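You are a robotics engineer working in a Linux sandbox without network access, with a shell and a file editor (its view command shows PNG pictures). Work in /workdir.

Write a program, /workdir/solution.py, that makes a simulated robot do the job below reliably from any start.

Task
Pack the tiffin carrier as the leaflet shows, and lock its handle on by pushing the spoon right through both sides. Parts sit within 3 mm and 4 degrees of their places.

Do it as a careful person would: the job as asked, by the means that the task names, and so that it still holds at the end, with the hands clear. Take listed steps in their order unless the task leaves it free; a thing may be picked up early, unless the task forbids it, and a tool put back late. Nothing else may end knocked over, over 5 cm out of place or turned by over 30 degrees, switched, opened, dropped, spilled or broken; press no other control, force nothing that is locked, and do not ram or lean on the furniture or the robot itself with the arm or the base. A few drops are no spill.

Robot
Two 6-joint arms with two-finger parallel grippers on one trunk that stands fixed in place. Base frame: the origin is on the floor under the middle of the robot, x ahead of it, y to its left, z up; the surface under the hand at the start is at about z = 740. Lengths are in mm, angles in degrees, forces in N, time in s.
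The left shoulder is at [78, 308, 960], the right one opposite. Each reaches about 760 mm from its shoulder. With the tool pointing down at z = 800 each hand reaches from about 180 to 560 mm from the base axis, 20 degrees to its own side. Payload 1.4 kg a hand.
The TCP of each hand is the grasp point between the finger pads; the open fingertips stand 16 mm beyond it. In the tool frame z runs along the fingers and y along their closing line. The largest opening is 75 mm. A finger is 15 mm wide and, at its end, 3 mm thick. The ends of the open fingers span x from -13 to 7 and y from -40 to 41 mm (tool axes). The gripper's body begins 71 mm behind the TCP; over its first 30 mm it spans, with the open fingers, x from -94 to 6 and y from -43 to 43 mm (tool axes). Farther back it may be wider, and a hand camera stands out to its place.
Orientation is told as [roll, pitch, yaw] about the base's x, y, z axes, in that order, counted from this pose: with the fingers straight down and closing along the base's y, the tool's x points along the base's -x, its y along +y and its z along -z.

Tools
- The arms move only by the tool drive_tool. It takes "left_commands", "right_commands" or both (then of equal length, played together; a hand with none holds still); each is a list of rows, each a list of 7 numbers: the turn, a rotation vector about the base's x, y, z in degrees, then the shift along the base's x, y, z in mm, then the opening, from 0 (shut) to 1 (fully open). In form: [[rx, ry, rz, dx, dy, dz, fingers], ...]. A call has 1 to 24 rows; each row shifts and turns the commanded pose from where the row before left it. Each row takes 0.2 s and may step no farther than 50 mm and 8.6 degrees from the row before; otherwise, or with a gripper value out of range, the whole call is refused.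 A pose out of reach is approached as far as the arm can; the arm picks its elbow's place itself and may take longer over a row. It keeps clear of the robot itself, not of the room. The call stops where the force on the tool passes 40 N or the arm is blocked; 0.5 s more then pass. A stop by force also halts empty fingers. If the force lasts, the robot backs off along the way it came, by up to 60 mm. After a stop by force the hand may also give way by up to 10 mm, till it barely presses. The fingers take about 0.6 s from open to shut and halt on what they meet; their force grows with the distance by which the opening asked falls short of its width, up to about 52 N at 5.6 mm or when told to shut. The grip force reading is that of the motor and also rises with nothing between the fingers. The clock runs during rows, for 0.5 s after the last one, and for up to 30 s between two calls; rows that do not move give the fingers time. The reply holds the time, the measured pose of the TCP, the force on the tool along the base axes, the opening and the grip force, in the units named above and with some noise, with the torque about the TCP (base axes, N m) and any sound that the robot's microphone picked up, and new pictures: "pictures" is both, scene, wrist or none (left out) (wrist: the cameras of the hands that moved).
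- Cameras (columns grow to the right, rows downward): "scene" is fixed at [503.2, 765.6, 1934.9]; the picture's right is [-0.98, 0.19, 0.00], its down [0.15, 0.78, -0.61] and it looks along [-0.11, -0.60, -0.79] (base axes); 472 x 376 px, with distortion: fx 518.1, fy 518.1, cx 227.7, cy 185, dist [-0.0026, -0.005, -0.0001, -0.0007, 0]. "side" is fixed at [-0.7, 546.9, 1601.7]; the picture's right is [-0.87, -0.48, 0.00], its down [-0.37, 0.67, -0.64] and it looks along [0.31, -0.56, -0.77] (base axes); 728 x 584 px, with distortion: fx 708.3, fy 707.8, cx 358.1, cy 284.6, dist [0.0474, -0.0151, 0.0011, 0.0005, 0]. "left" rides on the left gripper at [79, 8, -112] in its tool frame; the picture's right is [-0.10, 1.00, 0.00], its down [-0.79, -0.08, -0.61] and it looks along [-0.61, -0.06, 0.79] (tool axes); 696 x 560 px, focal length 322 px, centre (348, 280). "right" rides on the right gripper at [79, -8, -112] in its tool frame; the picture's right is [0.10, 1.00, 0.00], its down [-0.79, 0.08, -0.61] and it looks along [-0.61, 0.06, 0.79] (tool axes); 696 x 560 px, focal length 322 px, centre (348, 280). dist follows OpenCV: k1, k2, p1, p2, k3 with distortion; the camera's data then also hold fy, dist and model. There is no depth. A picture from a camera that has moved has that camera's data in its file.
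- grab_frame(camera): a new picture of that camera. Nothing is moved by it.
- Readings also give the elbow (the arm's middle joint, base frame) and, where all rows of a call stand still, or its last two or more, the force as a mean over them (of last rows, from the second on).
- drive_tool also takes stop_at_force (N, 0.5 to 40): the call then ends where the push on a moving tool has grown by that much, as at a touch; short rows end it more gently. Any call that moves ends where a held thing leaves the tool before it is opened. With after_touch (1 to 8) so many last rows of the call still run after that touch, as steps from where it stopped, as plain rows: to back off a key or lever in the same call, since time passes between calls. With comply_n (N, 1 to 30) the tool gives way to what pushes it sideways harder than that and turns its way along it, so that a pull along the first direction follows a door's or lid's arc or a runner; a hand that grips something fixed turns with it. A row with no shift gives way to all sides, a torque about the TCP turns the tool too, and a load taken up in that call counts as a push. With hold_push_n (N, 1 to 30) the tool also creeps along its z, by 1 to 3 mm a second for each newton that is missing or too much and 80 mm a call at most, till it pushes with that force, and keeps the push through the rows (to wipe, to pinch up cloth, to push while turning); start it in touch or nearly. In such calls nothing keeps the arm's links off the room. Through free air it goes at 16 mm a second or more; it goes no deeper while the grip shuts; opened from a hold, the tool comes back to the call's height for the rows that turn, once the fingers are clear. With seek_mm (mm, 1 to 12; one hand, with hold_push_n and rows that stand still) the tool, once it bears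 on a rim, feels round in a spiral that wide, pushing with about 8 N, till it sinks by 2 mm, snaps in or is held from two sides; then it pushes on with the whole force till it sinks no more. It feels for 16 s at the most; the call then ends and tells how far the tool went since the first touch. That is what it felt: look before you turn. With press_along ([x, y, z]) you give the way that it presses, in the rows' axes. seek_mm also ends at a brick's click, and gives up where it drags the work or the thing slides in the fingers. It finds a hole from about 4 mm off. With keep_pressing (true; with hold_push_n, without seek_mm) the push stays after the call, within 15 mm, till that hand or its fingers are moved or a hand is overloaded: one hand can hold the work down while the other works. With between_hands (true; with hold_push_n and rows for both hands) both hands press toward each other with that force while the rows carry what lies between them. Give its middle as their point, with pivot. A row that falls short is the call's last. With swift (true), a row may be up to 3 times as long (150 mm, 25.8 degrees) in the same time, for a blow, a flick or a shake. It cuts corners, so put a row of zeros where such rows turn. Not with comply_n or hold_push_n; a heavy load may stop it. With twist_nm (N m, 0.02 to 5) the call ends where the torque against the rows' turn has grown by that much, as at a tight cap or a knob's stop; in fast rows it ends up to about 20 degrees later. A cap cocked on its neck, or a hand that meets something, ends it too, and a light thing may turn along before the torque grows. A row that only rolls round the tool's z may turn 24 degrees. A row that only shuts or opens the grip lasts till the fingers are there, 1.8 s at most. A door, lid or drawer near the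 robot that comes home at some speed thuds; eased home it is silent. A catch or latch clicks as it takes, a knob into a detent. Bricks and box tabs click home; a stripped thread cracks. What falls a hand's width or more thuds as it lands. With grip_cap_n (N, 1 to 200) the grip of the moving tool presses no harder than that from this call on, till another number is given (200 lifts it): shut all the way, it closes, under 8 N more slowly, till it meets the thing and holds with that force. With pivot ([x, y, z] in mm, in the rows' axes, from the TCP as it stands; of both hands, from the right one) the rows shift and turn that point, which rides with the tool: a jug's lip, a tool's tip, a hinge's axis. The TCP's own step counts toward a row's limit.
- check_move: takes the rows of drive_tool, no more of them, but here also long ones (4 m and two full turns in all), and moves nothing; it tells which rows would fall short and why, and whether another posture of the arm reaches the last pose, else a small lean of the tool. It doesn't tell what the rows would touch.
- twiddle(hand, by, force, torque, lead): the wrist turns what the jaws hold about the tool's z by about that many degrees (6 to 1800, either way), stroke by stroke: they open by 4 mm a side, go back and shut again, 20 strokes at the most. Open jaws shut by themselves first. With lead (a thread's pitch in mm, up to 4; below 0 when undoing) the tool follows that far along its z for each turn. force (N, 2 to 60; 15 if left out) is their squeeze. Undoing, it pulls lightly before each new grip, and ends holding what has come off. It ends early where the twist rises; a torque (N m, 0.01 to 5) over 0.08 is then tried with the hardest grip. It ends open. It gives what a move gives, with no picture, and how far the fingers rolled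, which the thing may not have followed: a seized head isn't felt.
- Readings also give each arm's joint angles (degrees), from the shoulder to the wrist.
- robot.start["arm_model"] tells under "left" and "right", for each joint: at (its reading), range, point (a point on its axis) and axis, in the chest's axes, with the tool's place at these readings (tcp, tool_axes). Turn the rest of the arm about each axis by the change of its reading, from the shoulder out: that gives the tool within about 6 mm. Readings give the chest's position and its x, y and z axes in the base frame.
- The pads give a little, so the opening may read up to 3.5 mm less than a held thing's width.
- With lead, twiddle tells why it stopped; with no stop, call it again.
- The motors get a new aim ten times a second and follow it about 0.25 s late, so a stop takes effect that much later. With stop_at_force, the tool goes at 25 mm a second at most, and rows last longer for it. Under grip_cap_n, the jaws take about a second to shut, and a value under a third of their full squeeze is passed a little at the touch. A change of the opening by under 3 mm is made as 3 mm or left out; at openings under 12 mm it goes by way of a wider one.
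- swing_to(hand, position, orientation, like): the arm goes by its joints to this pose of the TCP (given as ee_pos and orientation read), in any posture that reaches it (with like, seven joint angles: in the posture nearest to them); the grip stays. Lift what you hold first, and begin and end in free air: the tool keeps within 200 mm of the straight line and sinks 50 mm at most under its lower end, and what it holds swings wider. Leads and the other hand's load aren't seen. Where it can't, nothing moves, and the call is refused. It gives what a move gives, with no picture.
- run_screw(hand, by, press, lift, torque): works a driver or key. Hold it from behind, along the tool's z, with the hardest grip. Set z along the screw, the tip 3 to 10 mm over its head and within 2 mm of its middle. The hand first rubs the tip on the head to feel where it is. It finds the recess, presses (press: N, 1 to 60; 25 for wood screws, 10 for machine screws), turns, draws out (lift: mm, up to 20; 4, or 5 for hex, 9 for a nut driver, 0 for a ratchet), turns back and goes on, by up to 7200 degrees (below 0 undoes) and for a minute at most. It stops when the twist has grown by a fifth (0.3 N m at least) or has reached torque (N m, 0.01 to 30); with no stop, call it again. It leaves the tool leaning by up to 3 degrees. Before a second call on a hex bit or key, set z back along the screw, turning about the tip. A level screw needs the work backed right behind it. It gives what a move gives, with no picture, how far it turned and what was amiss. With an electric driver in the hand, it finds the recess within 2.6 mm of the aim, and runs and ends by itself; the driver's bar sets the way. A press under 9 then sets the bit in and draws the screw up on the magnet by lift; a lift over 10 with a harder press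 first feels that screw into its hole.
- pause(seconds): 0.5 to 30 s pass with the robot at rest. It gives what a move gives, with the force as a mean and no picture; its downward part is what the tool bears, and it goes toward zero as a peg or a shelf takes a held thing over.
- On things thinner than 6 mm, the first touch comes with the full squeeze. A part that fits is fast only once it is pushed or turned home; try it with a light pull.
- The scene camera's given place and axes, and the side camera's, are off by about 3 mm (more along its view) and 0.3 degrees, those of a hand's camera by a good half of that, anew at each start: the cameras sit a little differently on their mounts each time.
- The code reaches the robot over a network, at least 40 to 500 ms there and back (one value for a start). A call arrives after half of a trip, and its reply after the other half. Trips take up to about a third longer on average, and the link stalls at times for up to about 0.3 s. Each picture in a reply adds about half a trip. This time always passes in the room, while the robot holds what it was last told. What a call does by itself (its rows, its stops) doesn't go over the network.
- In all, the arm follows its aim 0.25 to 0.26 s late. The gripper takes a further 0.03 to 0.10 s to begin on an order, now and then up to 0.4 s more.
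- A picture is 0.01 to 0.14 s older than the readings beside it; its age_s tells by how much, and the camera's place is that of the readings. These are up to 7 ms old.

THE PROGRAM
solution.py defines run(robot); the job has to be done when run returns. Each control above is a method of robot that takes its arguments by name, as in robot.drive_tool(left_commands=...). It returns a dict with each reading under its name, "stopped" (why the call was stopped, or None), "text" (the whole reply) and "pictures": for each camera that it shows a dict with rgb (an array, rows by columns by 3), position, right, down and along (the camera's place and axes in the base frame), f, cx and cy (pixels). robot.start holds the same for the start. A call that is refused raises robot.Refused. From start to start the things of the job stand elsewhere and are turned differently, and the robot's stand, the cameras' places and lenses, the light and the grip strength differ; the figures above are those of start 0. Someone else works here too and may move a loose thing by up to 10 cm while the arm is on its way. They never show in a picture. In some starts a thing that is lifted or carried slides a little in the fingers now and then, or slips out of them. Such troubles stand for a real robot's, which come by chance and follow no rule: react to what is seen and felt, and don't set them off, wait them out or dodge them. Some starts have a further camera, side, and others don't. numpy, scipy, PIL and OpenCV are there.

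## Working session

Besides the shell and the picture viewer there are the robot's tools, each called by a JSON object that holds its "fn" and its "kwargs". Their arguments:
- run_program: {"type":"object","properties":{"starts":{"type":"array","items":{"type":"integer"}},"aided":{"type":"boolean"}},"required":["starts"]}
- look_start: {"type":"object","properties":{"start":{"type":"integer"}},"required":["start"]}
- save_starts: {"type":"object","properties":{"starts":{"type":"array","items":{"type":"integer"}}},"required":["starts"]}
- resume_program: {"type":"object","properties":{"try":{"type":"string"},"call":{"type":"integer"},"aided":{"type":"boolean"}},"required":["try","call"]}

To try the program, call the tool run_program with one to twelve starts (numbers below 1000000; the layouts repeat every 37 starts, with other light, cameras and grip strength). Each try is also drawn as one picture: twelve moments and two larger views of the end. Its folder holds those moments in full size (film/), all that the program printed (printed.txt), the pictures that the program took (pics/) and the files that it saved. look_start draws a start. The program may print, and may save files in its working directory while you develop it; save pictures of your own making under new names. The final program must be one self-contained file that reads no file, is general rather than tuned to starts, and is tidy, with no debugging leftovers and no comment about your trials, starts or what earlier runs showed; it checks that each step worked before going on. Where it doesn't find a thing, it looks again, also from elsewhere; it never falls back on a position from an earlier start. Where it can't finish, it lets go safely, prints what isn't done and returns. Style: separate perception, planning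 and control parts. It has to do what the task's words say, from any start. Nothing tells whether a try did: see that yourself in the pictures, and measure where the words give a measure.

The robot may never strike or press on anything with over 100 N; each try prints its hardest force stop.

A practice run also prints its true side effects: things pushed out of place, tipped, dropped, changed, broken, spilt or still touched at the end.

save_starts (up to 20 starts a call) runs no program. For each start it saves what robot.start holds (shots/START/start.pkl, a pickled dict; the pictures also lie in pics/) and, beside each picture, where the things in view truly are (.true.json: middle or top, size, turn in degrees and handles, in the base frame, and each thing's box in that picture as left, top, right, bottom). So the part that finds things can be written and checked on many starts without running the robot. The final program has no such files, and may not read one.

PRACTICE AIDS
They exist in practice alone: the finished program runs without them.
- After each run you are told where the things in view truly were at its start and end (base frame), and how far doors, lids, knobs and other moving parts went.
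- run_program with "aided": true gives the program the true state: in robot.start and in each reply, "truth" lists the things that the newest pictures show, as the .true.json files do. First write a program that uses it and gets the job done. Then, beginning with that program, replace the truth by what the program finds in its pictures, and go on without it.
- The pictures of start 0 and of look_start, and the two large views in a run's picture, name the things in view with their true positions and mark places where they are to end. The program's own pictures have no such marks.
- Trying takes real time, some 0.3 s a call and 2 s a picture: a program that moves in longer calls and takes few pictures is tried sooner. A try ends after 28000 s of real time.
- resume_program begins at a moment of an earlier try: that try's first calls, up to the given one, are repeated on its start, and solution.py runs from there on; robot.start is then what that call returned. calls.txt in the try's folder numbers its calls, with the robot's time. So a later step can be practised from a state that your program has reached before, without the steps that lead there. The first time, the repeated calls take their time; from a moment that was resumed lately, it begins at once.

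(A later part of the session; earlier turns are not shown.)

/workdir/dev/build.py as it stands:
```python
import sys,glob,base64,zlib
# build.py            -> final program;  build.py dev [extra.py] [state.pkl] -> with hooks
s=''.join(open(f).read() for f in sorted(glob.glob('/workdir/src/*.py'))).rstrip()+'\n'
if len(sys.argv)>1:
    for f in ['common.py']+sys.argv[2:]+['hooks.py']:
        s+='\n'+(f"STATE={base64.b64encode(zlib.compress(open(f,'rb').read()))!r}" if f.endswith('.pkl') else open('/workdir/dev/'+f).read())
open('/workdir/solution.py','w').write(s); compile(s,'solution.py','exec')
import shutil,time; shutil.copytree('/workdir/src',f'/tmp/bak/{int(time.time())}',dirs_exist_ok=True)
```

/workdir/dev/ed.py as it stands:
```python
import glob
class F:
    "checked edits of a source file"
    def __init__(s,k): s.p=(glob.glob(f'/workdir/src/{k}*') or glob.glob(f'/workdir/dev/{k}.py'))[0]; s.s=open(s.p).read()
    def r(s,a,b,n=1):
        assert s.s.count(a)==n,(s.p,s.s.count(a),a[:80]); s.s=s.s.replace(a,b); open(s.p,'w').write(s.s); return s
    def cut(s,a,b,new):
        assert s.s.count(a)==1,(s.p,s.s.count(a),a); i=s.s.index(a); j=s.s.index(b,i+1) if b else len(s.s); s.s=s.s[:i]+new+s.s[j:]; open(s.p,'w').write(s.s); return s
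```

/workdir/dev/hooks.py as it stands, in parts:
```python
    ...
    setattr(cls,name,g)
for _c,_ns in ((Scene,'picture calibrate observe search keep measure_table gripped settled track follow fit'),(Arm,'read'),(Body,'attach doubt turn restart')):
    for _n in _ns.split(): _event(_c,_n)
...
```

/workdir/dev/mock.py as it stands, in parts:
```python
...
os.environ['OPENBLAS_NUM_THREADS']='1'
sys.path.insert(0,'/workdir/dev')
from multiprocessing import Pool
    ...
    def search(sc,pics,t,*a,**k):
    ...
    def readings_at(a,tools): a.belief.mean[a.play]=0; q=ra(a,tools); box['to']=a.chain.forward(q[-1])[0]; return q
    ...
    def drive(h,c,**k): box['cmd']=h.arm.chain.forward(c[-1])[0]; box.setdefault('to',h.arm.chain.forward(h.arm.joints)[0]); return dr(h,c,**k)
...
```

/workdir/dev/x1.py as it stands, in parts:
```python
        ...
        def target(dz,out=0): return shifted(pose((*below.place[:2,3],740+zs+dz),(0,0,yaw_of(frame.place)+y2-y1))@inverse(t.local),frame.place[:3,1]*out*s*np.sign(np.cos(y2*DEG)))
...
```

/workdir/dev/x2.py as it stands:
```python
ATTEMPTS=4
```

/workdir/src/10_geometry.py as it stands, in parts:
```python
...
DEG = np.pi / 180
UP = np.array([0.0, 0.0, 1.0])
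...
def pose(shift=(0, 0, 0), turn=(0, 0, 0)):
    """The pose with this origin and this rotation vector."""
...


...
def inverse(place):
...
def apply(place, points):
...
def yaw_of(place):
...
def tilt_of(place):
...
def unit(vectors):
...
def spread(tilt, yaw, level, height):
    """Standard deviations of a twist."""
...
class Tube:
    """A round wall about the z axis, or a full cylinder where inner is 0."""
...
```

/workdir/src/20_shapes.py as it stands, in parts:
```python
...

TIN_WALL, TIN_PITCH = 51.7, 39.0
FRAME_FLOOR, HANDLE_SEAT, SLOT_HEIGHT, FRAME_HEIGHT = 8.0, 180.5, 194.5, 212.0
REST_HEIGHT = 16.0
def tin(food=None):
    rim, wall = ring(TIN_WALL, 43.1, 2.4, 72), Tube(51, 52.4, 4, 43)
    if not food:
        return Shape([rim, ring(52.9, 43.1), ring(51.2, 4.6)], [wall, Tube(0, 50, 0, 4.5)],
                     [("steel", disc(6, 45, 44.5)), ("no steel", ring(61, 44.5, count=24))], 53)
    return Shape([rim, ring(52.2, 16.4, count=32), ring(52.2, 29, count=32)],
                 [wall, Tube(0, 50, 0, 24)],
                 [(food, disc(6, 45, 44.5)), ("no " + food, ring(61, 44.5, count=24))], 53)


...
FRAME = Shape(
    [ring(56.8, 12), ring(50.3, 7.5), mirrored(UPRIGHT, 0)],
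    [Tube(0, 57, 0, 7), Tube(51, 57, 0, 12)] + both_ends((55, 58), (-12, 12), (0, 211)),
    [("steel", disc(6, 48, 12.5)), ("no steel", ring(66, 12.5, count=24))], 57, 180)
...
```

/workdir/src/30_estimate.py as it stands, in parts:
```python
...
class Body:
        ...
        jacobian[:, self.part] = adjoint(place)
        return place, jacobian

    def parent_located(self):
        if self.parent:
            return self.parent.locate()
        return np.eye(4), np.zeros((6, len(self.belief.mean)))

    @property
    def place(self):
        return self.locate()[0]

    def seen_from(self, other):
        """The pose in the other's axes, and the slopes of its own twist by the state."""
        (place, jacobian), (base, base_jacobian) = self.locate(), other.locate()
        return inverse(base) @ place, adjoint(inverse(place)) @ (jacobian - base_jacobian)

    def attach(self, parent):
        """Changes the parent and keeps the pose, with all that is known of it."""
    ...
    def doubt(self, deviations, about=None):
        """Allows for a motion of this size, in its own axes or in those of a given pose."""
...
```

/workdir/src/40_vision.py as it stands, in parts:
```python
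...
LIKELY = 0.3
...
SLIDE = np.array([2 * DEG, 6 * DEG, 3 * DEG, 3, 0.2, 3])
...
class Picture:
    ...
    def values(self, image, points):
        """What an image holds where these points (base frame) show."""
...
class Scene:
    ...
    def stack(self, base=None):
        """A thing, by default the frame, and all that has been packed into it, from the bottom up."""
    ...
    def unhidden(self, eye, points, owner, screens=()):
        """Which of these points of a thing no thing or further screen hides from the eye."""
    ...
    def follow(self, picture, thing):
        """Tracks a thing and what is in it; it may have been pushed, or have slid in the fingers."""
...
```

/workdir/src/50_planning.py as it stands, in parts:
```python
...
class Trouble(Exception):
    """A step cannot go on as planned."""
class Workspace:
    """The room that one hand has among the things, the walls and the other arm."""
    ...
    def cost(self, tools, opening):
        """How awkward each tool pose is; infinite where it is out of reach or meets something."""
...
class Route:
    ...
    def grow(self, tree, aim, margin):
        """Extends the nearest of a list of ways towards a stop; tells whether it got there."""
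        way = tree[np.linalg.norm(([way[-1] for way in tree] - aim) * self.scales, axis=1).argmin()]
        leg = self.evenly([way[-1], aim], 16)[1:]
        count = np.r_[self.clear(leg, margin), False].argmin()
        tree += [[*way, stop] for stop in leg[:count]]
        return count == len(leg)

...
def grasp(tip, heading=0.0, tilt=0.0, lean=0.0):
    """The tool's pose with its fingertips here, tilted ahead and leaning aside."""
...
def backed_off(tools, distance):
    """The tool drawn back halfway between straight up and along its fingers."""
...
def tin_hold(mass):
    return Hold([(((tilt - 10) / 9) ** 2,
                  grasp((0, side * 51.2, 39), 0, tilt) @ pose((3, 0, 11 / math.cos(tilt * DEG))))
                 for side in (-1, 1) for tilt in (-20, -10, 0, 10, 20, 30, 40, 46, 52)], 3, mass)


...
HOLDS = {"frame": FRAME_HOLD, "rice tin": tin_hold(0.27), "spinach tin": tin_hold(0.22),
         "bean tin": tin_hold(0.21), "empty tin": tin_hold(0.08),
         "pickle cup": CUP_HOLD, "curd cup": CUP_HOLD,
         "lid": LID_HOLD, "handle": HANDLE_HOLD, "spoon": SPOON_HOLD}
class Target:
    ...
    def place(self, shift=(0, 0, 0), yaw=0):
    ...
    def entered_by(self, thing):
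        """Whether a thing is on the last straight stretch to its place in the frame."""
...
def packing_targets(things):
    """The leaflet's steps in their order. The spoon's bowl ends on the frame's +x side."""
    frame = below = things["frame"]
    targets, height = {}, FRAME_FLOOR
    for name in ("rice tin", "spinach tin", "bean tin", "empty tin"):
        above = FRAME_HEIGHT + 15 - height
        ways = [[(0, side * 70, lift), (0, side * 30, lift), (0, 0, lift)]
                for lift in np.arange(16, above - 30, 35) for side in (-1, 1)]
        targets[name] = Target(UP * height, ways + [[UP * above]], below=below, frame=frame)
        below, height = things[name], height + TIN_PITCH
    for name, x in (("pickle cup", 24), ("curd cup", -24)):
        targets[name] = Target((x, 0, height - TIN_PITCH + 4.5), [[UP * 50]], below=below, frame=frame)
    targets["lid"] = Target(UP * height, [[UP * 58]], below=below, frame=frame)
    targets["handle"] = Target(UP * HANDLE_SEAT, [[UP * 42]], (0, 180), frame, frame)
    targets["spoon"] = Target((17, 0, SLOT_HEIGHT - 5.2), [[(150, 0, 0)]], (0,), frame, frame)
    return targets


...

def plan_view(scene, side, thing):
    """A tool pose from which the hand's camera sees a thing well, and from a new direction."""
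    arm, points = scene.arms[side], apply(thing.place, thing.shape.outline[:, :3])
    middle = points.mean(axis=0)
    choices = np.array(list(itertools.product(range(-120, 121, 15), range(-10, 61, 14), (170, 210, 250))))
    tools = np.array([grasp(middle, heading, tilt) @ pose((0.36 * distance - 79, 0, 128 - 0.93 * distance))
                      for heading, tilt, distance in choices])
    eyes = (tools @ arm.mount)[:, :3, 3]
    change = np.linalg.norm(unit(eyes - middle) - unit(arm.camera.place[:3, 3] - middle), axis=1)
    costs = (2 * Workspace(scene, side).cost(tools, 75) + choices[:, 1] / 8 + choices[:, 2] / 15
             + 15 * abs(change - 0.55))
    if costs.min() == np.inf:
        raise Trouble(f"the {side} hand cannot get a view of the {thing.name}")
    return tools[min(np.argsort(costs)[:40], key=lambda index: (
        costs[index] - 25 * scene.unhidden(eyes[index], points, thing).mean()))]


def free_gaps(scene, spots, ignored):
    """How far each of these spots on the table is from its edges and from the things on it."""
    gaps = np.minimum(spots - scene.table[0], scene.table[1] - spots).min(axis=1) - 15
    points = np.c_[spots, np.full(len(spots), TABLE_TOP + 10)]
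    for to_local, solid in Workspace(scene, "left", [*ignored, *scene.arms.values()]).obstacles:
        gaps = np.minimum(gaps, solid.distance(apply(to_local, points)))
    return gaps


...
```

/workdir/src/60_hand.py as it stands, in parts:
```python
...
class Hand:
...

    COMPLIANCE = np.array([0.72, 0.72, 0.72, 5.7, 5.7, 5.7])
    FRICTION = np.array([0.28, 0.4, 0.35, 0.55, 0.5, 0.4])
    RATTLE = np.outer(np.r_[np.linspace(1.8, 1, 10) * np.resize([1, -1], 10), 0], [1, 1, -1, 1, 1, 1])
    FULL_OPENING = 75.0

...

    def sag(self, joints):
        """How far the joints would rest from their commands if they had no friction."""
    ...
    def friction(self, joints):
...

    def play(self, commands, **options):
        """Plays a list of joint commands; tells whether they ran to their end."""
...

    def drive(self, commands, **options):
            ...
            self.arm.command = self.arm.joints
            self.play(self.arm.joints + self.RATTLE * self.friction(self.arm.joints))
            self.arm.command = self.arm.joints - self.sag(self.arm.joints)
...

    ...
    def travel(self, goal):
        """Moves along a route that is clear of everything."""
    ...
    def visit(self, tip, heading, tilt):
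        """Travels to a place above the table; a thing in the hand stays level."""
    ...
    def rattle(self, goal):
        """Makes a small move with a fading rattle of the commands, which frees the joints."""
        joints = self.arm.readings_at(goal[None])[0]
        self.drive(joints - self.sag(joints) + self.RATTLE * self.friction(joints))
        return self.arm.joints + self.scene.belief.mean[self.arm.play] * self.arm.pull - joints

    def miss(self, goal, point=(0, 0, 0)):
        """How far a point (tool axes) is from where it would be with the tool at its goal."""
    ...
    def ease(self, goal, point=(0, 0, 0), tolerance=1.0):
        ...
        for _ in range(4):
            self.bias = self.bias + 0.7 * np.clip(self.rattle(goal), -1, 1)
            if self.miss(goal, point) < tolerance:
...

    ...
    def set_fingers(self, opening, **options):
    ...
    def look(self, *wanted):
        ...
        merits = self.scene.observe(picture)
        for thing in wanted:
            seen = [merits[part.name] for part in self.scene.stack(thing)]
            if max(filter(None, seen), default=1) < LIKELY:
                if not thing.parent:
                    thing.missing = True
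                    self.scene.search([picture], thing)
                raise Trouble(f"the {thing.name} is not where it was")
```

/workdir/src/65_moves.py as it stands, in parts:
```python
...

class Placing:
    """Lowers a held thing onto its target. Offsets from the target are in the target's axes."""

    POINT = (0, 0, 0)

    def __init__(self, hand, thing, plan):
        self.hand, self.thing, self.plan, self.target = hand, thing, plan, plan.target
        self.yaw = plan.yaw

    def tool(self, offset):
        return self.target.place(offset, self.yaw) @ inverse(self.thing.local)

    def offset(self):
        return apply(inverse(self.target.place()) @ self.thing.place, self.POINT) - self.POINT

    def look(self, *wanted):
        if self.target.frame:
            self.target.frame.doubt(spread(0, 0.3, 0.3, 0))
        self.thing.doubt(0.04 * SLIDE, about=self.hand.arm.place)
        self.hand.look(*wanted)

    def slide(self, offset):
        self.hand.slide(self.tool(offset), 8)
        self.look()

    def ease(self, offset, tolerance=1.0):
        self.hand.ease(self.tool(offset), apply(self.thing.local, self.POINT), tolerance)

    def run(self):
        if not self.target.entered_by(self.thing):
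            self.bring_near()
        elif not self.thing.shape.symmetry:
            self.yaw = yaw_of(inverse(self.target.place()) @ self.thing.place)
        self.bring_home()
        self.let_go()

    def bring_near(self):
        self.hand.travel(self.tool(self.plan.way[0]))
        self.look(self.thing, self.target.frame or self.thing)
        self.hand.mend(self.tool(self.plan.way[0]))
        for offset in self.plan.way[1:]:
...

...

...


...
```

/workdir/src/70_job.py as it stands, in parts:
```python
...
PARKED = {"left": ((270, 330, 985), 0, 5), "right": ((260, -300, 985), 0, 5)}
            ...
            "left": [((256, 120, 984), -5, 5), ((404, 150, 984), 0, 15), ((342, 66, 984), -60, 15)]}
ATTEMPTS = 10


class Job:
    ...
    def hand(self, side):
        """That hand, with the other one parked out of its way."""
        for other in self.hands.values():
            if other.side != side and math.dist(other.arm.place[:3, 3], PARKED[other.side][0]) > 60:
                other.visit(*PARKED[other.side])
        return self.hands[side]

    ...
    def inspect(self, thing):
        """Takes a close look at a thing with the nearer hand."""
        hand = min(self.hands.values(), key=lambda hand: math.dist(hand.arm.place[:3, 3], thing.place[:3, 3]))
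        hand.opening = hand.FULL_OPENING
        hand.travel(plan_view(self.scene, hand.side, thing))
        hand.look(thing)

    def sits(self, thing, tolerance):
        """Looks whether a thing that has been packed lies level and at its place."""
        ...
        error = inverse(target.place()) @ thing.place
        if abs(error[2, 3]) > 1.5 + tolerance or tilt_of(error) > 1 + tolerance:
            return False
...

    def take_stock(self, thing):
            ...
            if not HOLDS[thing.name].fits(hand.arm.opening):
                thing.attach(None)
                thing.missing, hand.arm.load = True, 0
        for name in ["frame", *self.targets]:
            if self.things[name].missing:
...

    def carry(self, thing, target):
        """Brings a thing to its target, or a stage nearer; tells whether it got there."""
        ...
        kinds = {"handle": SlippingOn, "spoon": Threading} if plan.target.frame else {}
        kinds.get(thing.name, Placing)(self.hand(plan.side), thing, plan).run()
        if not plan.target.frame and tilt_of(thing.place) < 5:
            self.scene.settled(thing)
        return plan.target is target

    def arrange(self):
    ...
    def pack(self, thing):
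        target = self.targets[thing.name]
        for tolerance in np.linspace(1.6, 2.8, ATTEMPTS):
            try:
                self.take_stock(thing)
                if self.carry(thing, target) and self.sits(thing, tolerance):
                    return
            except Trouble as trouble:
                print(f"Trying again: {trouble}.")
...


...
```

```bash
cd /workdir/dev && cat > /tmp/e.py <<'E'
import sys; sys.path.insert(0,'/workdir/dev')
from ed import F
s=F('20')
s.r("[wall, Tube(0, 50, 0, 4.5)]","[wall, Tube(0, 50, 0, 4.5)]").r("TIN_WALL, TIN_PITCH = 51.7, 39.0","TIN_WALL, TIN_PITCH, TIN_FLOOR = 51.7, 39.0, 7.0")
p=F('50')
p.r("height - TIN_PITCH + 4.5","height - TIN_PITCH + TIN_FLOOR").r("SLOT_HEIGHT - 5.2","SPOON_SEAT")
s.r("FRAME_FLOOR, HANDLE_SEAT, SLOT_HEIGHT, FRAME_HEIGHT = 8.0, 180.5, 194.5, 212.0","FRAME_FLOOR, HANDLE_SEAT, SPOON_SEAT, FRAME_HEIGHT = 8.0, 180.5, 187.0, 212.0")
p.r("grasp((0, side * 51.2, 39), 0, tilt) @ pose((3, 0, 11 / math.cos(tilt * DEG))))","grasp((tilt / 5 - 3, side * 51.2, 28.5 + abs(tilt) / 10), 0, tilt))")
p.cut("def plan_view(","def free_gaps(",'''def plan_view(scene, side, thing, outline, direction, angle):
    """A tool pose from which a hand sees this outline of a thing, at that angle from a line."""
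    points = apply(thing.place, outline[:, :3])
    middle = points.mean(axis=0)
    choices = np.array(list(itertools.product(range(-120, 121, 12), range(-10, 65, 12), (170, 210, 250, 300))))
    tools = np.array([grasp(middle, heading, tilt) @ pose((0.36 * distance - 79, 0, 128 - 0.93 * distance))
                      for heading, tilt, distance in choices])
    eyes = (tools @ scene.arms[side].mount)[:, :3, 3]
    angles = np.arccos(abs(unit(eyes - middle) @ unit(direction))) / DEG
    costs = 3 * Workspace(scene, side).cost(tools, 75) + choices[:, 2] / 15 + abs(angles - angle) / 3
    if costs.min() == np.inf:
        raise Trouble(f"the {side} hand cannot get a view of the {thing.name}")
    return tools[min(np.argsort(costs)[:40], key=lambda index: (
        costs[index] - 25 * scene.unhidden(eyes[index], points, thing).mean()))]


''')
h=F('60')
h.r("    RATTLE = np.outer(np.r_[np.linspace(1.8, 1, 10) * np.resize([1, -1], 10), 0], [1, 1, -1, 1, 1, 1])\n","")
h.r("self.play(self.arm.joints + self.RATTLE * self.friction(self.arm.joints))","self.play(self.arm.joints + self.shakes(11))")
h.r("    def play(self",'''    def shakes(self, count):
        """Offsets for so many joint commands, which swing just beyond the friction and fade out."""
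        sizes = np.r_[np.minimum(0.9 + 0.1 * np.arange(count - 1), 1.8)[::-1], 0]
        return np.outer(sizes * np.resize([1, -1], count)[::-1],
                        self.friction(self.arm.joints) * [1, 1, -1, 1, 1, 1])

    def play(self''')
h.cut('        """Makes a small move with a fading',"        return self.arm.joints + self.scene",'''        """Makes a short, slow move with rattling commands, which free the joints."""
        start, joints = self.arm.readings_at(np.array([self.arm.place, goal]))
        steps = min(int(self.miss(goal)) + 1, 15)
        path = np.r_[np.linspace(start, joints, steps + 1)[1:], [joints] * min(12, 24 - steps)]
        self.drive(path - self.sag(joints) + self.shakes(len(path)))
''')
h.r("0.7 * np.clip","0.6 * np.clip")
h.cut("        for thing in wanted:",None,'''        for thing in wanted:
            if isinstance(thing.parent, Thing) and (merits[thing.name] or 1) < 0.55:
                merits = self.scene.follow(picture, thing)
            seen = [merits.get(part.name) for part in self.scene.stack(thing)]
            if max(filter(None, seen), default=1) < LIKELY:
                if not thing.holder:
                    thing.lose()
                    self.scene.search([picture], thing)
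                raise Trouble(f"the {thing.name} is not where it was")

    def turn_to(self, thing, outline, direction, angle):
        """Goes where the camera sees this outline of a thing, at that angle from a line."""
        self.opening = self.FULL_OPENING
        self.travel(plan_view(self.scene, self.side, thing, outline, direction, angle))
''')
F('30').r('''    @property
    def holder(self):''','''    def lose(self):
        self.attach(None)
        self.missing = True

    @property
    def holder(self):''')
m=F('65')
m.cut("class Placing:",None,'''class Placing:
    """Lowers a held thing onto its target. Offsets from the target are in the target's axes."""

    POINT = (0, 0, 0)

    def __init__(self, hand, other_hand, thing, plan):
        self.hand, self.other_hand, self.watched = hand, other_hand, False
        self.thing, self.target, self.way, self.yaw = thing, plan.target, plan.way, plan.yaw

    def tool(self, offset):
        return self.target.place(offset, self.yaw) @ inverse(self.thing.local)

    def offset(self):
        return apply(inverse(self.target.place()) @ self.thing.place, self.POINT) - self.POINT

    def look(self, *wanted):
        if self.target.frame:
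            self.target.frame.doubt(spread(0, 0.3, 0.3, 0))
        self.thing.doubt((0.1 if self.watched else 0.04) * SLIDE, about=self.hand.arm.place)
        self.hand.look(*wanted)
        if self.watched:
            self.other_hand.look()

    def watch(self):
        """Has the other hand's camera watch the top of the frame from the side, if it can."""
        frame = self.target.frame
        with contextlib.suppress(Trouble):
            self.other_hand.turn_to(frame, FRAME.outline[FRAME.outline[:, 2] > 180], frame.place[:3, 1], 0)
            self.watched = True

    def slide(self, offset):
        self.hand.slide(self.tool(offset), 6)
        self.look()

    def creep(self, offset):
        self.hand.rattle(self.tool(offset))
        self.look()

    def line_up(self, offset):
        for _ in range(3):
            if math.dist(self.offset(), offset) > 1:
                self.hand.ease(self.tool(offset), apply(self.thing.local, self.POINT), 0.9)
                self.look()

    def run(self):
        if not self.target.entered_by(self.thing):
            self.bring_near()
        elif not self.thing.shape.symmetry:
            self.yaw = yaw_of(inverse(self.target.place()) @ self.thing.place)
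        self.bring_home()
        self.let_go()

    def bring_near(self):
        self.hand.travel(self.tool(self.way[0]))
        self.look(self.thing, self.target.frame or self.thing)
        self.hand.ease(self.tool(self.way[0]), tolerance=3)
        for offset in self.way[1:]:
            self.slide(offset)

    def bring_home(self):
        self.slide(UP * 9)
        self.hand.ease(self.tool(UP * 7), self.thing.local[:3, 3], 1.2)
        for _ in range(3 if self.target.frame else 1):
            self.creep(UP * 0.3)
            if np.linalg.norm(self.offset() * (1, 1, 0.6)) < 1.1:
                break

    def let_go(self):
        self.thing.attach(self.target.frame)
        self.hand.set_fingers(HOLDS[self.thing.name].loose)
        self.hand.arm.load = 0
        self.hand.slide(backed_off(self.hand.arm.place, 45), 7)
        self.thing.doubt(spread(2, 2, 1, 1.5))
        if self.target.frame:
            self.target.frame.doubt(spread(0, 1, 1, 0))
        self.hand.look()


class SlippingOn(Placing):
    """Slips the handle's sleeves over the uprights."""

    CLEAR = FRAME_HEIGHT - HANDLE_SEAT

    def bring_home(self):
        if self.offset()[2] > self.CLEAR - 5:
            self.watch()
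            self.enter()
        self.slide(UP * 8)
        self.creep(UP * 0)

    def enter(self):
        for aside in (0, 1, -1, 2, -2):
            self.slide(UP * (self.CLEAR + 5))
            self.line_up((aside, 0, self.CLEAR + 3))
            self.creep((aside, 0, self.CLEAR - 8))
            if self.offset()[2] < self.CLEAR - 6:
                return
        self.slide(self.way[0])
        raise Trouble("the handle does not go over the uprights")


class Threading(Placing):
    """Pushes the spoon through the slots of both sides, lining its tip up before each."""

    POINT = (-91, 0, 5.2)
    # The offsets at which the tip comes to each side, and how high it goes to clear the slots.
    SIDES, RISE = (136, 22), 2.3

    def bring_home(self):
        self.watch()
        self.look()
        for side in self.SIDES:
            if self.offset()[0] > side - 10:
                for distance in np.arange(side + 7, self.offset()[0] - 10, 46)[::-1]:
                    self.hand.slide(self.tool((distance, 0, self.RISE)), 2.5)
                    self.look()
                self.enter(side)
        for _ in range(3):
            self.creep(UP * 0.5)
            if abs(self.offset()[0]) < 0.8:
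                break

    def enter(self, side):
        for aside, rise in ((0, 0), (0, 1), (1, 0), (-1, 0), (0, -1.5)):
            self.line_up((side + 3, aside, self.RISE + rise))
            self.creep((side - 13, aside, self.RISE + rise))
            if self.offset()[0] < side - 10:
                return
            self.creep((side + 4, 0, self.RISE))
        raise Trouble("the spoon does not go into the slot")
''')
j=F('70')
j.r('''        hand.opening = hand.FULL_OPENING
        hand.travel(plan_view(self.scene, hand.side, thing))
''','''        hand.turn_to(thing, thing.shape.outline, (thing.place - hand.arm.camera.place)[:3, 3], 35)
        thing.doubt(spread(1, 1, 1, 0.5))
''').r("with the nearer hand.","with the nearer hand, from a new direction.")
j.r("abs(error[2, 3]) > 1.5 + tolerance or tilt_of(error) > 1 + tolerance","abs(error[2, 3]) > 3 or tilt_of(error) > (1.6 if thing.shape.radius > 50 else 3.5)")
j.r("""                thing.attach(None)
                thing.missing, hand.arm.load = True, 0
""","""                thing.lose()
                hand.arm.load = 0
""")
j.r("(self.hand(plan.side), thing, plan).run()","(self.hand(plan.side), self.hands[OTHER[plan.side]], thing, plan).run()")
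j.cut("        for other in self.hands.values():","        return self.hands[side]",'''        other = self.hands[OTHER[side]]
        if math.dist(other.arm.place[:3, 3], PARKED[other.side][0]) > 60:
            other.visit(*PARKED[other.side])
''')
j.r("ATTEMPTS = 10\n",'ATTEMPTS = 10\nOTHER = {"left": "right", "right": "left"}\n')
j.r("np.linspace(1.6, 2.8, ATTEMPTS)","np.linspace(1.6, 2.6, ATTEMPTS)")
j.r("""                if self.carry(thing, target) and self.sits(thing, tolerance):
                    return
""","""                if thing.parent is self.frame and self.sits(thing, tolerance):
                    return
                self.carry(thing, target)
""").r("; tells whether it got there.",".").r("        return plan.target is target\n","")
F('hooks').r("(Body,'attach doubt turn restart')","(Body,'attach doubt turn restart'),(Thing,'lose')")
E
python3 /tmp/e.py && echo "ATTEMPTS=6" > x2.py && cd .. && python3 dev/build.py dev x2.py && timeout 200 python3 dev/mock.py 21 5 && grep -E "travel l" /tmp/mock/21/log.txt | tail -4 | cut -c1-60
```

```text
21 cpu15 sim458 p133 fr:r20 ri:l34 sp:r27 be:l31 em:r20 pi:r62> pi:r32 cu:r32 li:r23 ha:r38 sp:r25 
5 cpu12 sim471 p133 li:r25 fr:l28 ri:l28 sp:r26 be:l24 em:r21 pi:r36 cu:r43 li:r28 ha:l26 sp:r32 
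253 travel l [ 348.0   14.0  986.0] err [-0.1  0.0 -0.1] [ 0
274 travel l [  269.0   330.0  1001.0] err [ 0.0 -0.0  0.0] 
289 travel l [365.0 -26.0 981.0] err [-0.0  0.1 -0.1] [ 0.0 
316 travel l [ 375.0   18.0  981.0] err [-0.0  0.0 -0.0] [ 0
```

{"fn": "run_program", "kwargs": {"starts": [21,5,4,40,43,44], "aided": true}}

```text
start 21: the program ran to its end; ended at 2045 s after 969 calls; force stops 0; side effects: tf handle is still touched; picture: runs/019_start21/film.png
truly, at the start (base frame, mm): tiffin frame middle [438.0, -68.0, 846.0], turned -85.0 degrees; rice tin middle [343.0, 180.0, 762.0], turned -118.0 degrees; spinach tin middle [299.0, -205.0, 762.0], turned 179.0 degrees; bean tin middle [520.0, 89.0, 762.0], turned 105.0 degrees; empty tin middle [443.0, -308.0, 762.0], turned 15.0 degrees; curd cup middle [317.0, -305.0, 753.0], turned -2.0 degrees; pickle cup middle [266.0, -379.0, 753.0], turned 92.0 degrees; tiffin lid middle [277.0, -15.0, 753.0], turned 50.0 degrees; tiffin handle middle [536.0, 217.0, 774.0], turned 19.0 degrees; locking spoon middle [556.0, -127.0, 760.0], turned -90.0 degrees; spoon rest middle [556.0, -114.0, 750.0], turned -90.0 degrees
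truly, at the end (base frame, mm): tiffin frame middle [440.0, -69.0, 846.0], turned -124.0 degrees; rice tin middle [441.0, -69.0, 770.0], turned -160.0 degrees; spinach tin middle [441.0, -69.0, 809.0], turned 176.0 degrees; bean tin middle [441.0, -70.0, 848.0], turned 89.0 degrees; empty tin middle [442.0, -70.0, 887.0], turned 76.0 degrees; curd cup middle [455.0, -50.0, 885.0], turned 126.0 degrees; pickle cup middle [428.0, -89.0, 885.0], turned -122.0 degrees; tiffin lid middle [441.0, -70.0, 917.0], turned 10.0 degrees; tiffin handle middle [441.0, -67.0, 996.0], turned 54.0 degrees; locking spoon middle [556.0, -127.0, 760.0], turned -90.0 degrees; spoon rest middle [556.0, -114.0, 750.0], turned -90.0 degrees; tiffin leaflet middle [716.0, -76.0, 873.0], turned -93.0 degrees
479 Trying again: the handle does not go over the uprights.
588 Trying again: the handle does not go over the uprights.
670 Trying again: the handle does not go over the uprights.
774 Trying again: the handle does not go over the uprights.
874 Trying again: the handle does not go over the uprights.
969 Trying again: the handle does not go over the uprights.
<run_path>.Trouble: the handle would not go into its place

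start 5: the program ran to its end; ended at 458 s after 198 calls; force stops 0; side effects: tf top is still touched; picture: runs/019_start5/film.png
truly, at the start (base frame, mm): tiffin frame middle [526.0, 7.0, 846.0], turned -90.0 degrees; rice tin middle [391.0, 207.0, 762.0], turned 43.0 degrees; spinach tin middle [325.0, -139.0, 762.0], turned 176.0 degrees; bean tin middle [542.0, 154.0, 762.0], turned -88.0 degrees; empty tin middle [492.0, -156.0, 762.0], turned 129.0 degrees; curd cup middle [561.0, -333.0, 753.0], turned 152.0 degrees; pickle cup middle [365.0, -278.0, 753.0], turned -45.0 degrees; tiffin lid middle [383.0, 16.0, 753.0], turned -93.0 degrees; tiffin handle middle [568.0, 265.0, 774.0], turned -158.0 degrees; locking spoon middle [629.0, -136.0, 760.0], turned -95.0 degrees; spoon rest middle [630.0, -124.0, 750.0], turned -95.0 degrees
truly, at the end (base frame, mm): tiffin frame middle [426.0, -26.0, 846.0], turned -115.0 degrees; rice tin middle [426.0, -26.0, 770.0], turned 12.0 degrees; spinach tin middle [427.0, -26.0, 809.0], turned -180.0 degrees; bean tin middle [426.0, -26.0, 848.0], turned -123.0 degrees; empty tin middle [489.0, -57.0, 902.0], turned 97.0 degrees; curd cup middle [561.0, -333.0, 753.0], turned 152.0 degrees; pickle cup middle [365.0, -278.0, 753.0], turned -45.0 degrees; tiffin lid middle [349.0, 94.0, 753.0], turned -99.0 degrees; tiffin handle middle [568.0, 265.0, 774.0], turned -158.0 degrees; locking spoon middle [629.0, -136.0, 760.0], turned -95.0 degrees; spoon rest middle [630.0, -124.0, 750.0], turned -95.0 degrees; tiffin leaflet middle [775.0, -22.0, 873.0], turned -88.0 degrees
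188 Trying again: the empty tin is not where it was.
190 Trying again: the empty tin is not where it was.
192 Trying again: the empty tin is not where it was.
194 Trying again: the empty tin is not where it was.
196 Trying again: the empty tin is not where it was.
198 Trying again: the empty tin is not where it was.
<run_path>.Trouble: the empty tin would not go into its place

start 4: the program ran to its end; ended at 1409 s after 567 calls; force stops 1, the hardest at 40 N; side effects: tf spoon is still touched; picture: runs/019_start4/film.png
truly, at the start (base frame, mm): tiffin frame middle [399.0, -22.0, 846.0], turned -89.0 degrees; rice tin middle [264.0, 231.0, 762.0], turned -70.0 degrees; spinach tin middle [260.0, -108.0, 762.0], turned -85.0 degrees; bean tin middle [505.0, 113.0, 762.0], turned -97.0 degrees; empty tin middle [425.0, -167.0, 762.0], turned -88.0 degrees; curd cup middle [219.0, -277.0, 753.0], turned -73.0 degrees; pickle cup middle [304.0, -203.0, 753.0], turned 91.0 degrees; tiffin lid middle [260.0, 84.0, 753.0], turned -78.0 degrees; tiffin handle middle [448.0, 239.0, 774.0], turned 30.0 degrees; locking spoon middle [544.0, -165.0, 760.0], turned -88.0 degrees; spoon rest middle [544.0, -153.0, 750.0], turned -88.0 degrees; tiffin leaflet middle [679.0, -41.0, 873.0], turned -91.0 degrees
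truly, at the end (base frame, mm): tiffin frame middle [401.0, 172.0, 800.0], turned -90.0 degrees; rice tin middle [402.0, 98.0, 797.0], turned -152.0 degrees; spinach tin middle [402.0, 146.0, 796.0], turned 3.0 degrees; bean tin middle [400.0, 185.0, 797.0], turned -160.0 degrees; empty tin middle [399.0, 224.0, 798.0], turned -160.0 degrees; curd cup middle [385.0, 229.0, 771.0], turned -175.0 degrees; pickle cup middle [425.0, 228.0, 783.0], turned 173.0 degrees; tiffin lid middle [400.0, 270.0, 795.0], turned 150.0 degrees; tiffin handle middle [401.0, 287.0, 802.0], turned -89.0 degrees; locking spoon middle [363.0, -273.0, 992.0], turned -176.0 degrees; tiffin leaflet middle [679.0, -41.0, 873.0], turned -91.0 degrees; spoon rest middle [544.0, -153.0, 750.0], turned -88.0 degrees
17 Trying again: the rice tin is not where it was.
132 Trying again: the right arm stopped short.
498 Trying again: something holds the right hand back.
512 Trying again: the frame is nowhere to be seen.
526 Trying again: the frame is nowhere to be seen.
540 Trying again: the frame is nowhere to be seen.
554 Trying again: the frame is nowhere to be seen.
567 Trying again: the frame is nowhere to be seen.
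<run_path>.Trouble: the spoon would not go into its place

start 40: the program ran to its end; ended at 764 s after 401 calls; force stops 0; side effects: none; picture: runs/019_start40/film.png
truly, at the start (base frame, mm): tiffin frame middle [403.0, -142.0, 846.0], turned -95.0 degrees; rice tin middle [295.0, 145.0, 762.0], turned -6.0 degrees; spinach tin middle [247.0, -231.0, 762.0], turned -94.0 degrees; bean tin middle [490.0, 27.0, 762.0], turned -65.0 degrees; empty tin middle [486.0, -413.0, 762.0], turned 144.0 degrees; curd cup middle [236.0, -398.0, 753.0], turned -87.0 degrees; pickle cup middle [291.0, -109.0, 753.0], turned 81.0 degrees; tiffin lid middle [275.0, 4.0, 753.0], turned -88.0 degrees; tiffin handle middle [640.0, 170.0, 774.0], turned 25.0 degrees; locking spoon middle [530.0, -217.0, 760.0], turned -100.0 degrees; spoon rest middle [532.0, -205.0, 750.0], turned -100.0 degrees; tiffin leaflet middle [680.0, -155.0, 873.0], turned -91.0 degrees
truly, at the end (base frame, mm): tiffin frame middle [408.0, -270.0, 846.0], turned -77.0 degrees; rice tin middle [408.0, -269.0, 770.0], turned 70.0 degrees; spinach tin middle [408.0, -268.0, 809.0], turned -61.0 degrees; bean tin middle [408.0, -269.0, 848.0], turned -72.0 degrees; empty tin middle [408.0, -269.0, 887.0], turned 166.0 degrees; curd cup middle [404.0, -246.0, 885.0], turned 162.0 degrees; pickle cup middle [414.0, -293.0, 885.0], turned 76.0 degrees; tiffin lid middle [275.0, 4.0, 753.0], turned -88.0 degrees; tiffin handle middle [640.0, 170.0, 774.0], turned 25.0 degrees; locking spoon middle [540.0, -218.0, 760.0], turned -88.0 degrees; spoon rest middle [545.0, -205.0, 750.0], turned -91.0 degrees; tiffin leaflet middle [680.0, -155.0, 873.0], turned -91.0 degrees
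142 Trying again: the spinach tin is not where it was.
168 Trying again: the frame is not where it was.
223 Trying again: the right arm stopped short.
228 Trying again: the empty tin is not where it was.
235 Trying again: the empty tin is not where it was.
244 Trying again: the frame is nowhere to be seen.
295 Trying again: the right arm stopped short.
347 Trying again: the curd cup is not where it was.
373 Trying again: the curd cup is not where it was.
401 Trying again: the curd cup is not where it was.
<run_path>.Trouble: the curd cup would not go into its place

start 43: the program ran to its end; ended at 765 s after 408 calls; force stops 0; side effects: none; picture: runs/019_start43/film.png
truly, at the start (base frame, mm): tiffin frame middle [462.0, -30.0, 846.0], turned -80.0 degrees; rice tin middle [321.0, 219.0, 762.0], turned -81.0 degrees; spinach tin middle [314.0, -201.0, 762.0], turned 6.0 degrees; bean tin middle [543.0, 168.0, 762.0], turned -4.0 degrees; empty tin middle [446.0, -171.0, 762.0], turned -95.0 degrees; curd cup middle [394.0, -382.0, 753.0], turned -55.0 degrees; pickle cup middle [472.0, -295.0, 753.0], turned -31.0 degrees; tiffin lid middle [311.0, 30.0, 753.0], turned 2.0 degrees; tiffin handle middle [429.0, 247.0, 774.0], turned -93.0 degrees; locking spoon middle [572.0, -119.0, 760.0], turned -86.0 degrees; spoon rest middle [571.0, -106.0, 750.0], turned -86.0 degrees
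truly, at the end (base frame, mm): tiffin frame middle [418.0, -45.0, 846.0], turned -124.0 degrees; rice tin middle [418.0, -45.0, 770.0], turned 119.0 degrees; spinach tin middle [418.0, -45.0, 809.0], turned -3.0 degrees; bean tin middle [419.0, -45.0, 848.0], turned -48.0 degrees; empty tin middle [419.0, -45.0, 887.0], turned -58.0 degrees; curd cup middle [432.0, -25.0, 885.0], turned 91.0 degrees; pickle cup middle [403.0, -64.0, 885.0], turned 25.0 degrees; tiffin lid middle [419.0, -44.0, 917.0], turned -17.0 degrees; tiffin handle middle [419.0, -44.0, 954.0], turned -125.0 degrees; locking spoon middle [408.0, -59.0, 931.0], turned -124.0 degrees; spoon rest middle [571.0, -106.0, 750.0], turned -86.0 degrees; tiffin leaflet middle [720.0, -51.0, 873.0], turned -92.0 degrees
83 Trying again: the right arm stopped short.
191 Trying again: the right arm stopped short.
226 Trying again: the curd cup is not where it was.

start 44: the program ran to its end; ended at 494 s after 208 calls; force stops 0; side effects: none; picture: runs/019_start44/film.png
truly, at the start (base frame, mm): tiffin frame middle [385.0, -87.0, 846.0], turned -96.0 degrees; rice tin middle [316.0, 75.0, 762.0], turned 178.0 degrees; spinach tin middle [263.0, -282.0, 762.0], turned 165.0 degrees; bean tin middle [458.0, 53.0, 762.0], turned -5.0 degrees; empty tin middle [399.0, -232.0, 762.0], turned 93.0 degrees; curd cup middle [273.0, -397.0, 753.0], turned -171.0 degrees; pickle cup middle [443.0, -454.0, 753.0], turned -52.0 degrees; tiffin lid middle [230.0, -134.0, 753.0], turned 88.0 degrees; tiffin handle middle [565.0, 163.0, 774.0], turned -12.0 degrees; locking spoon middle [507.0, -187.0, 760.0], turned -101.0 degrees; spoon rest middle [510.0, -175.0, 750.0], turned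 -101.0 degrees; tiffin leaflet middle [663.0, -182.0, 873.0], turned -88.0 degrees
truly, at the end (base frame, mm): tiffin frame middle [394.0, -197.0, 846.0], turned -68.0 degrees; rice tin middle [394.0, -198.0, 770.0], turned -115.0 degrees; spinach tin middle [394.0, -199.0, 809.0], turned 21.0 degrees; bean tin middle [393.0, -198.0, 848.0], turned 29.0 degrees; empty tin middle [394.0, -197.0, 887.0], turned 23.0 degrees; curd cup middle [273.0, -397.0, 753.0], turned -171.0 degrees; pickle cup middle [443.0, -454.0, 753.0], turned -52.0 degrees; tiffin lid middle [230.0, -134.0, 753.0], turned 88.0 degrees; tiffin handle middle [565.0, 163.0, 774.0], turned -12.0 degrees; locking spoon middle [507.0, -187.0, 760.0], turned -101.0 degrees; spoon rest middle [510.0, -175.0, 750.0], turned -101.0 degrees; tiffin leaflet middle [663.0, -182.0, 873.0], turned -88.0 degrees
118 Trying again: the right arm stopped short.
123 Trying again: the right arm stopped short.
126 Trying again: the frame is nowhere to be seen.
147 Trying again: the frame is nowhere to be seen.
<run_path>.Trouble: the empty tin would not go into its place
```

```bash
cd /workdir && for s in 4 40 43 44; do echo == $s; W=170 dev/lg 19:$s 0 999 'TEXT|SOUND'; done; dev/lq 19:4 122 136; echo; dev/lq 19:44 108 126
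```

```text
== 4
131 TEXT stopped in row 4 (right hand): the held thing left the tool; the commanded pose is now the measured one
495 SOUND thud
528 TEXT stopped in row 2 (right hand): the arm was blocked; the commanded pose is now the measured one
542 TEXT stopped in row 2 (right hand): the arm was blocked; the commanded pose is now the measured one
544 TEXT stopped in row 5 (right hand): the force on the tool passed its limit at 40 N (the readings are from after the stop); the commanded pose is now the measured one
556 TEXT stopped in row 2 (right hand): the arm was blocked; the commanded pose is now the measured one
558 TEXT stopped in row 7 (right hand): the arm was blocked (forearm on something outside); the commanded pose is now the measured one
562 TEXT stopped in row 11 (right hand): the arm was blocked; the commanded pose is now the measured one
== 40
222 TEXT stopped in row 12 (right hand): the held thing left the tool; the commanded pose is now the measured one
294 TEXT stopped in row 4 (right hand): the held thing left the tool; the commanded pose is now the measured one
== 43
 82 TEXT stopped in row 4 (right hand): the held thing left the tool; the commanded pose is now the measured one
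190 TEXT stopped in row 4 (right hand): the held thing left the tool; the commanded pose is now the measured one
== 44
117 TEXT stopped in row 9 (right hand): the held thing left the tool; the commanded pose is now the measured one
121 TEXT stopped in row 5 (right hand): the held thing left the tool; the commanded pose is now the measured one
122 slide r[-0.1 -1.3 0.8]
123 look r pick 70 empt 56 spoo 86  e [146 26.6 22.4] t0.1 true [145.5 27.5 22] t0 124 slide r[-0.4 -0.5 0.2]
125 look r pick 73 empt 57 spoo 84  e [146 26.6 22.4] t0.1 true [145.5 27.5 22] t0 126 R [-2 -1.1 -0.3] 127 R [0.2 -0.5 0.9] 128 R [0.4 1.9 1.7] 129 R [-0 1.1 -1.1] 130 fingers r 0 -> 3.2 57.7
131 TEXT stopped in row 4 (right hand): the held thing left the tool; the commanded pose is now the measured one
132 PRINT Trying again: the right arm stopped short. 133 travel r[0.9 1.7 1]
134 look r curd 55 pick 95 empt? 14 fram 51 lid 72 hand 42 spoo 81  134 search empty tin 1 0.59 [413 -160 740] 0 ('empty tin' [426 -164 762] -93 0 [740 784])
134 PLAN empty tin right 21 direct yaw 180 t20 way [0 -70 16] 135 travel r[0.6 1 2.1]
136 look r pick 70 empt 62 spoo 81  e [142.7 27.5 22.1] t0 true [142.5 28.5 22] t0 

108 R [0.8 0.4 -0]
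109 look r empt 73 fram 68 lid 78 hand 48 e [-1.1 1.4 108.3] t0.3 true [-1.2 1.9 108] t0 110 R [1.2 -1.9 0.2]
111 look r empt 72 fram 69 lid 75 hand 45 e [-0.9 0.3 108.6] t0.1 true [-1.1 0.9 108] t0 112 fingers r 17 -> 17.5 0 113 slide r[0.7 0.5 -0.4]
114 look r empt 69 fram 71 lid 80 hand 55 115 travel r[-1.1 -0.5 -1.2]
116 look r fram 73 lid 63 hand 38  e [-0.7 0.5 108.2] t0.2 true [-1.1 0.9 108] t0
116 SITS True [-0.6 0.4 0.2] bean t est [-0.7 0.5 108.2] t0 true [-1.1 0.9 108] t0
116 DONE bean tin t 274.6
116 PLAN empty tin right 21 direct yaw 170 t20 way [0 -70 16]
117 TEXT stopped in row 9 (right hand): the held thing left the tool; the commanded pose is now the measured one
118 PRINT Trying again: the right arm stopped short.
118 PLAN empty tin right 21 direct yaw 170 t20 way [0 -70 16] 119 travel r[6.6 34 36.2]
120 look r empt 47 fram 10 hand? 5 spoo 56  e [161.3 38.1 22.2] t0.1 true [71.9 -24.2 7] t0 FRAME TILT 31
121 TEXT stopped in row 5 (right hand): the held thing left the tool; the commanded pose is now the measured one 123 slide r[0.1 -1.3 -3.6]
123 PRINT Trying again: the right arm stopped short. 124 travel r[4.3 -9.1 -3.7] 125 travel l[-0.3 -0.6 0.5]
126 look l lid 73 fram? 7 empt 12 pick 43 hand 45 
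126 PRINT Trying again: the frame is nowhere to be seen. 
```

```bash
cd /workdir && dev/lq 19:4 400 500 | sed -E 's/[0-9]+ R (\[[^]]*\] )([0-9]+ R \[[^]]*\] )*[0-9]+ R/RR/' | tail -22
```

```text
456 look l hand 46 lid 19 fram 24 spoo 50  e [153.7 2 191.9] t2.2 true [152 1 191] t19 yaw -2.4/-4 457 R [-0.1 0.8 0.4]
458 look r hand 57 fram 51 spoo 51  e [157.2 0 194.4] t0.6 true [156 -1 193] t19 yaw -0/-1
459 look l hand 44 lid 20 fram 24 spoo 51  e [157.2 -0.1 194.6] t0.8 true [156 -1 193] t19 yaw -0.1/-1 RR [0.6 0.1 -0.5]
462 look r hand 53 fram 48 spoo 48  e [156.7 1.5 193.3] t0.2 true [155 1 192] t19 yaw 0.2/-1
463 look l hand 47 lid 20 fram 30 spoo 54  e [156.7 1.4 193.4] t0.5 true [155 1 192] t19 yaw 0.2/-1 464 R [-0.4 -12.4 -1.2]
465 look r hand 68 fram 33 spoo 45  e [161.3 0.9 189.2] t2.2 true [152 -1 188] t20 yaw -0.5/-2
466 look l hand 28 lid 12 fram? 14 spoo 58  e [161.6 1 189.3] t2.1 true [152 -1 188] t20 yaw -0.4/-2 467 R [-0.9 -3 -1.3]
468 look r hand 70 fram 41 spoo 50  e [160.5 -0.7 191.4] t0.7 true [152 -2 190] t20 yaw -0.4/-2
469 look l hand 28 lid 11 fram? 12 spoo 52  e [160.6 -0.7 191.8] t0.6 true [152 -2 190] t20 yaw -0.4/-2 RR [0.1 -4.1 -0.3]
474 look r hand 67 fram 43 spoo 48  e [160.9 -1.6 192.4] t0.6 true [152 -3 191] t20 yaw -0.2/-1
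475 look l hand 27 lid 11 fram? 16 spoo 53  e [161.1 -1.6 192.7] t0.6 true [152 -3 191] t20 yaw -0.2/-1 RR [-0.4 -1.8 -1.5]
480 look r hand 59 fram 45 spoo 51  e [159.2 -1.4 191.7] t0.3 true [152 -2 191] t20 yaw -0.2/-1
481 look l hand 34 lid 12 fram 14 spoo 51  e [159.7 -1.5 192.1] t0.3 true [152 -2 191] t20 yaw -0.3/-1 RR [-0.4 0.2 -0.7]
484 look r hand 51 fram 47 spoo 50  e [156.3 -1.4 192.8] t0.2 true [151 -2 191] t21 yaw -0.2/-1 FRAME TILT 1
485 look l hand 44 lid 16 fram 10 spoo 54  e [156.2 -1.5 192.9] t0.3 true [151 -2 191] t21 yaw -0.2/-1 FRAME TILT 1 486 R [-1 1.5 -0.5]
487 look r hand 30 fram 52 spoo 46  e [139.1 -2.7 193.7] t0.6 true [147 -0.4 190] t21 yaw -0.2/0 FRAME TILT 3
488 look l hand 24 lid 8 fram 9 spoo 52  e [138.8 -2.7 193.9] t0.6 true [147 -0.4 190] t21 yaw -0.3/0 FRAME TILT 3 489 slide r[-2.1 8.8 4.8]
490 look r hand 23 fram 21 spoo 54  e [83.2 -2.8 201.4] t2.4 true [124 -4 192] t22 yaw 0.2/-2 FRAME TILT 18
491 look l hand 12 lid 8 fram? 9 spoo 71  e [82.7 -1.9 206.3] t4.9 true [125 -4 192] t22 yaw -0.4/-2 FRAME TILT 18 492 slide r[-5.1 17.3 2.7]
493 look r hand 8 fram? 11 spoo 42  e [30.7 -6.8 201.5] t4.4 true [102 -6 187] t21 yaw 1.1/-1 FRAME TILT 33
494 look l hand 10 lid 7 fram? 12 spoo 59  e [31.1 -6.3 203.2] t5.6 true [103 -6 187] t21 yaw 0.5/-1 FRAME TILT 33 495 SOUND thud RR [-1.1 5.7 1.2]
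498 PRINT Trying again: something holds the right hand back. 499 travel l[0.3 1.7 4.9] 500 travel r[1.1 14.8 3.4] 
```

```bash
cd /workdir && dev/lg 19:4 0 999 'STAND|PLAN spoon|DONE' | cut -c1-70; dev/lq 19:4 425 449 | sed -E 's/[0-9]+ R (\[[^]]*\] )([0-9]+ R \[[^]]*\] )*[0-9]+ R/RR/' ; echo; dev/lq 19:5 174 190;  echo; dev/lg 19:21 0 999 'PLAN handle' | head -2
```

```text
 15 STAND [386 -18] -88 [19.7] None cpu 0
 47 DONE rice tin t 115.7
 47 STAND [386 -18] -88 [20.3] None cpu 0
 82 DONE spinach tin t 195.1
118 DONE bean tin t 282.3
167 DONE empty tin t 394.7
201 DONE pickle cup t 486.2
288 DONE curd cup t 714
317 DONE lid t 782.7
404 DONE handle t 989.2
404 PLAN spoon right 27 direct yaw 0 tilt 25 way [150 0 0] cpu 0.1
418 PLAN spoon right 18 direct yaw 0 tilt 25 way [150 0 0] cpu 0
 _pack(selft); log('DONE't.name't'_R.last['time'])
RR [-0.5 -1.5 -0.7]
429 look r hand 65 fram 65 spoo 66  e [159.1 -0.4 192.4] t0.3 true [159 -1 192] t2 yaw -0.6/-1
430 look l hand 35 lid 22 fram 71 spoo 73  e [159.3 -1.1 192.6] t3.3 true [159 -1 192] t2 yaw 0.2/-1 RR [-0.2 -0.3 0.1]
434 look r hand 51 fram 37 spoo 57  e [157.3 0.2 194.4] t0.4 true [157 -1 192] t6 yaw -0.7/-1
435 look l hand 38 lid 24 fram 68 spoo 71  e [156.4 -2 193.4] t4.7 true [157 -1 192] t6 yaw 1.6/-1 436 R [-0.2 -0.2 -0.3]
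437 look r hand 55 fram 55 spoo 53  e [162.5 1.9 193.8] t0.4 true [158 1 192] t10 yaw -1.8/-3
438 look l hand 40 lid 27 fram 57 spoo 53  e [156.9 8.8 193.3] t0.1 true [158 1 192] t10 yaw -0.1/-3 439 R [-0 -0.8 -0.1]
440 look r hand 62 fram 63 spoo 58  e [144.7 -5.8 192.9] t0.4 true [143 -7 193] t11 yaw -1.8/-3
441 look l hand 41 lid 26 fram 55 spoo 56  e [143.5 -5.9 193.1] t0.1 true [143 -7 193] t11 yaw -1.9/-3 442 R [-0.8 0.2 0.4]
443 look r hand 63 fram 63 spoo 64  e [158.1 -1 193.7] t0.3 true [157 -2 193] t10 yaw -0.1/-1
444 look l hand 45 lid 27 fram 56 spoo 50  e [158 -1.1 193.8] t0.4 true [157 -2 193] t10 yaw -0.1/-1 445 R [-0 -0.1 0]
446 look r hand 58 fram 46 spoo 65  e [159.1 0.2 196.1] t0.4 true [156 -2 194] t11 yaw 0.1/-1
447 look l hand 36 lid 25 fram 50 spoo 62  e [156.4 -3.4 196] t4.2 true [156 -2 194] t11 yaw 1.9/-1 RR [0.2 -0.2 0.2] 

174 travel r[1.4 -1.6 2.4]
175 look r pick 76 empt 67 fram 33 hand 29 spoo 79  e [89.9 115.9 22.3] t0 true [89.9 114.8 22] t0 176 slide r[0 -1.5 0.1]
177 look r pick 56 empt 59 hand 35 spoo 73  e [89.9 115.9 22.3] t0 true [89.9 114.8 22] t0 178 slide r[-0.5 -0.3 1.2]
179 look r empt 53 hand 42  e [89.9 115.9 22.3] t0 true [89.9 114.8 22] t0 180 R [0.1 1.3 0.3] 181 R [-0.5 -1.1 0.4] 182 R [-0.2 -1.8 -0.2] 183 R [-0.8 0.2 1] 184 fingers r 0 -> 3.1 55 185 slide r[3.6 -1.4 0.1]
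186 look r empt 35 hand 31 spoo 78  e [88 119 47.3] t1.2 true [87.8 117.1 47] t0
186 PLAN empty tin right 14 direct yaw 185 t19 way [0 70 16] 187 travel r[2.1 2.3 1.1]
188 look r empt 27 fram 58 lid 64 spoo 86  e [-3.4 73 164.7] t1.2 true [-2.9 72.6 164] t0
188 PRINT Trying again: the empty tin is not where it was.
188 PLAN empty tin right 11 direct yaw 185 t19 way [0 70 16] 189 travel r[2.5 1.3 1.5]
190 look r empt 29 fram 60 lid 57 spoo 86  e [-2 73 164.6] t0.9 true [-1.6 72.1 164] t1
190 PRINT Trying again: the empty tin is not where it was.
190 PLAN empty tin right 11 direct yaw 185 t19 way [0 70 16] 

360 PLAN handle right 37 direct yaw 180 tilt 64 way [0 0 42] cpu 0
373 PLAN handle right 18 direct yaw 180 tilt 64 way [0 0 42] cpu 0
```

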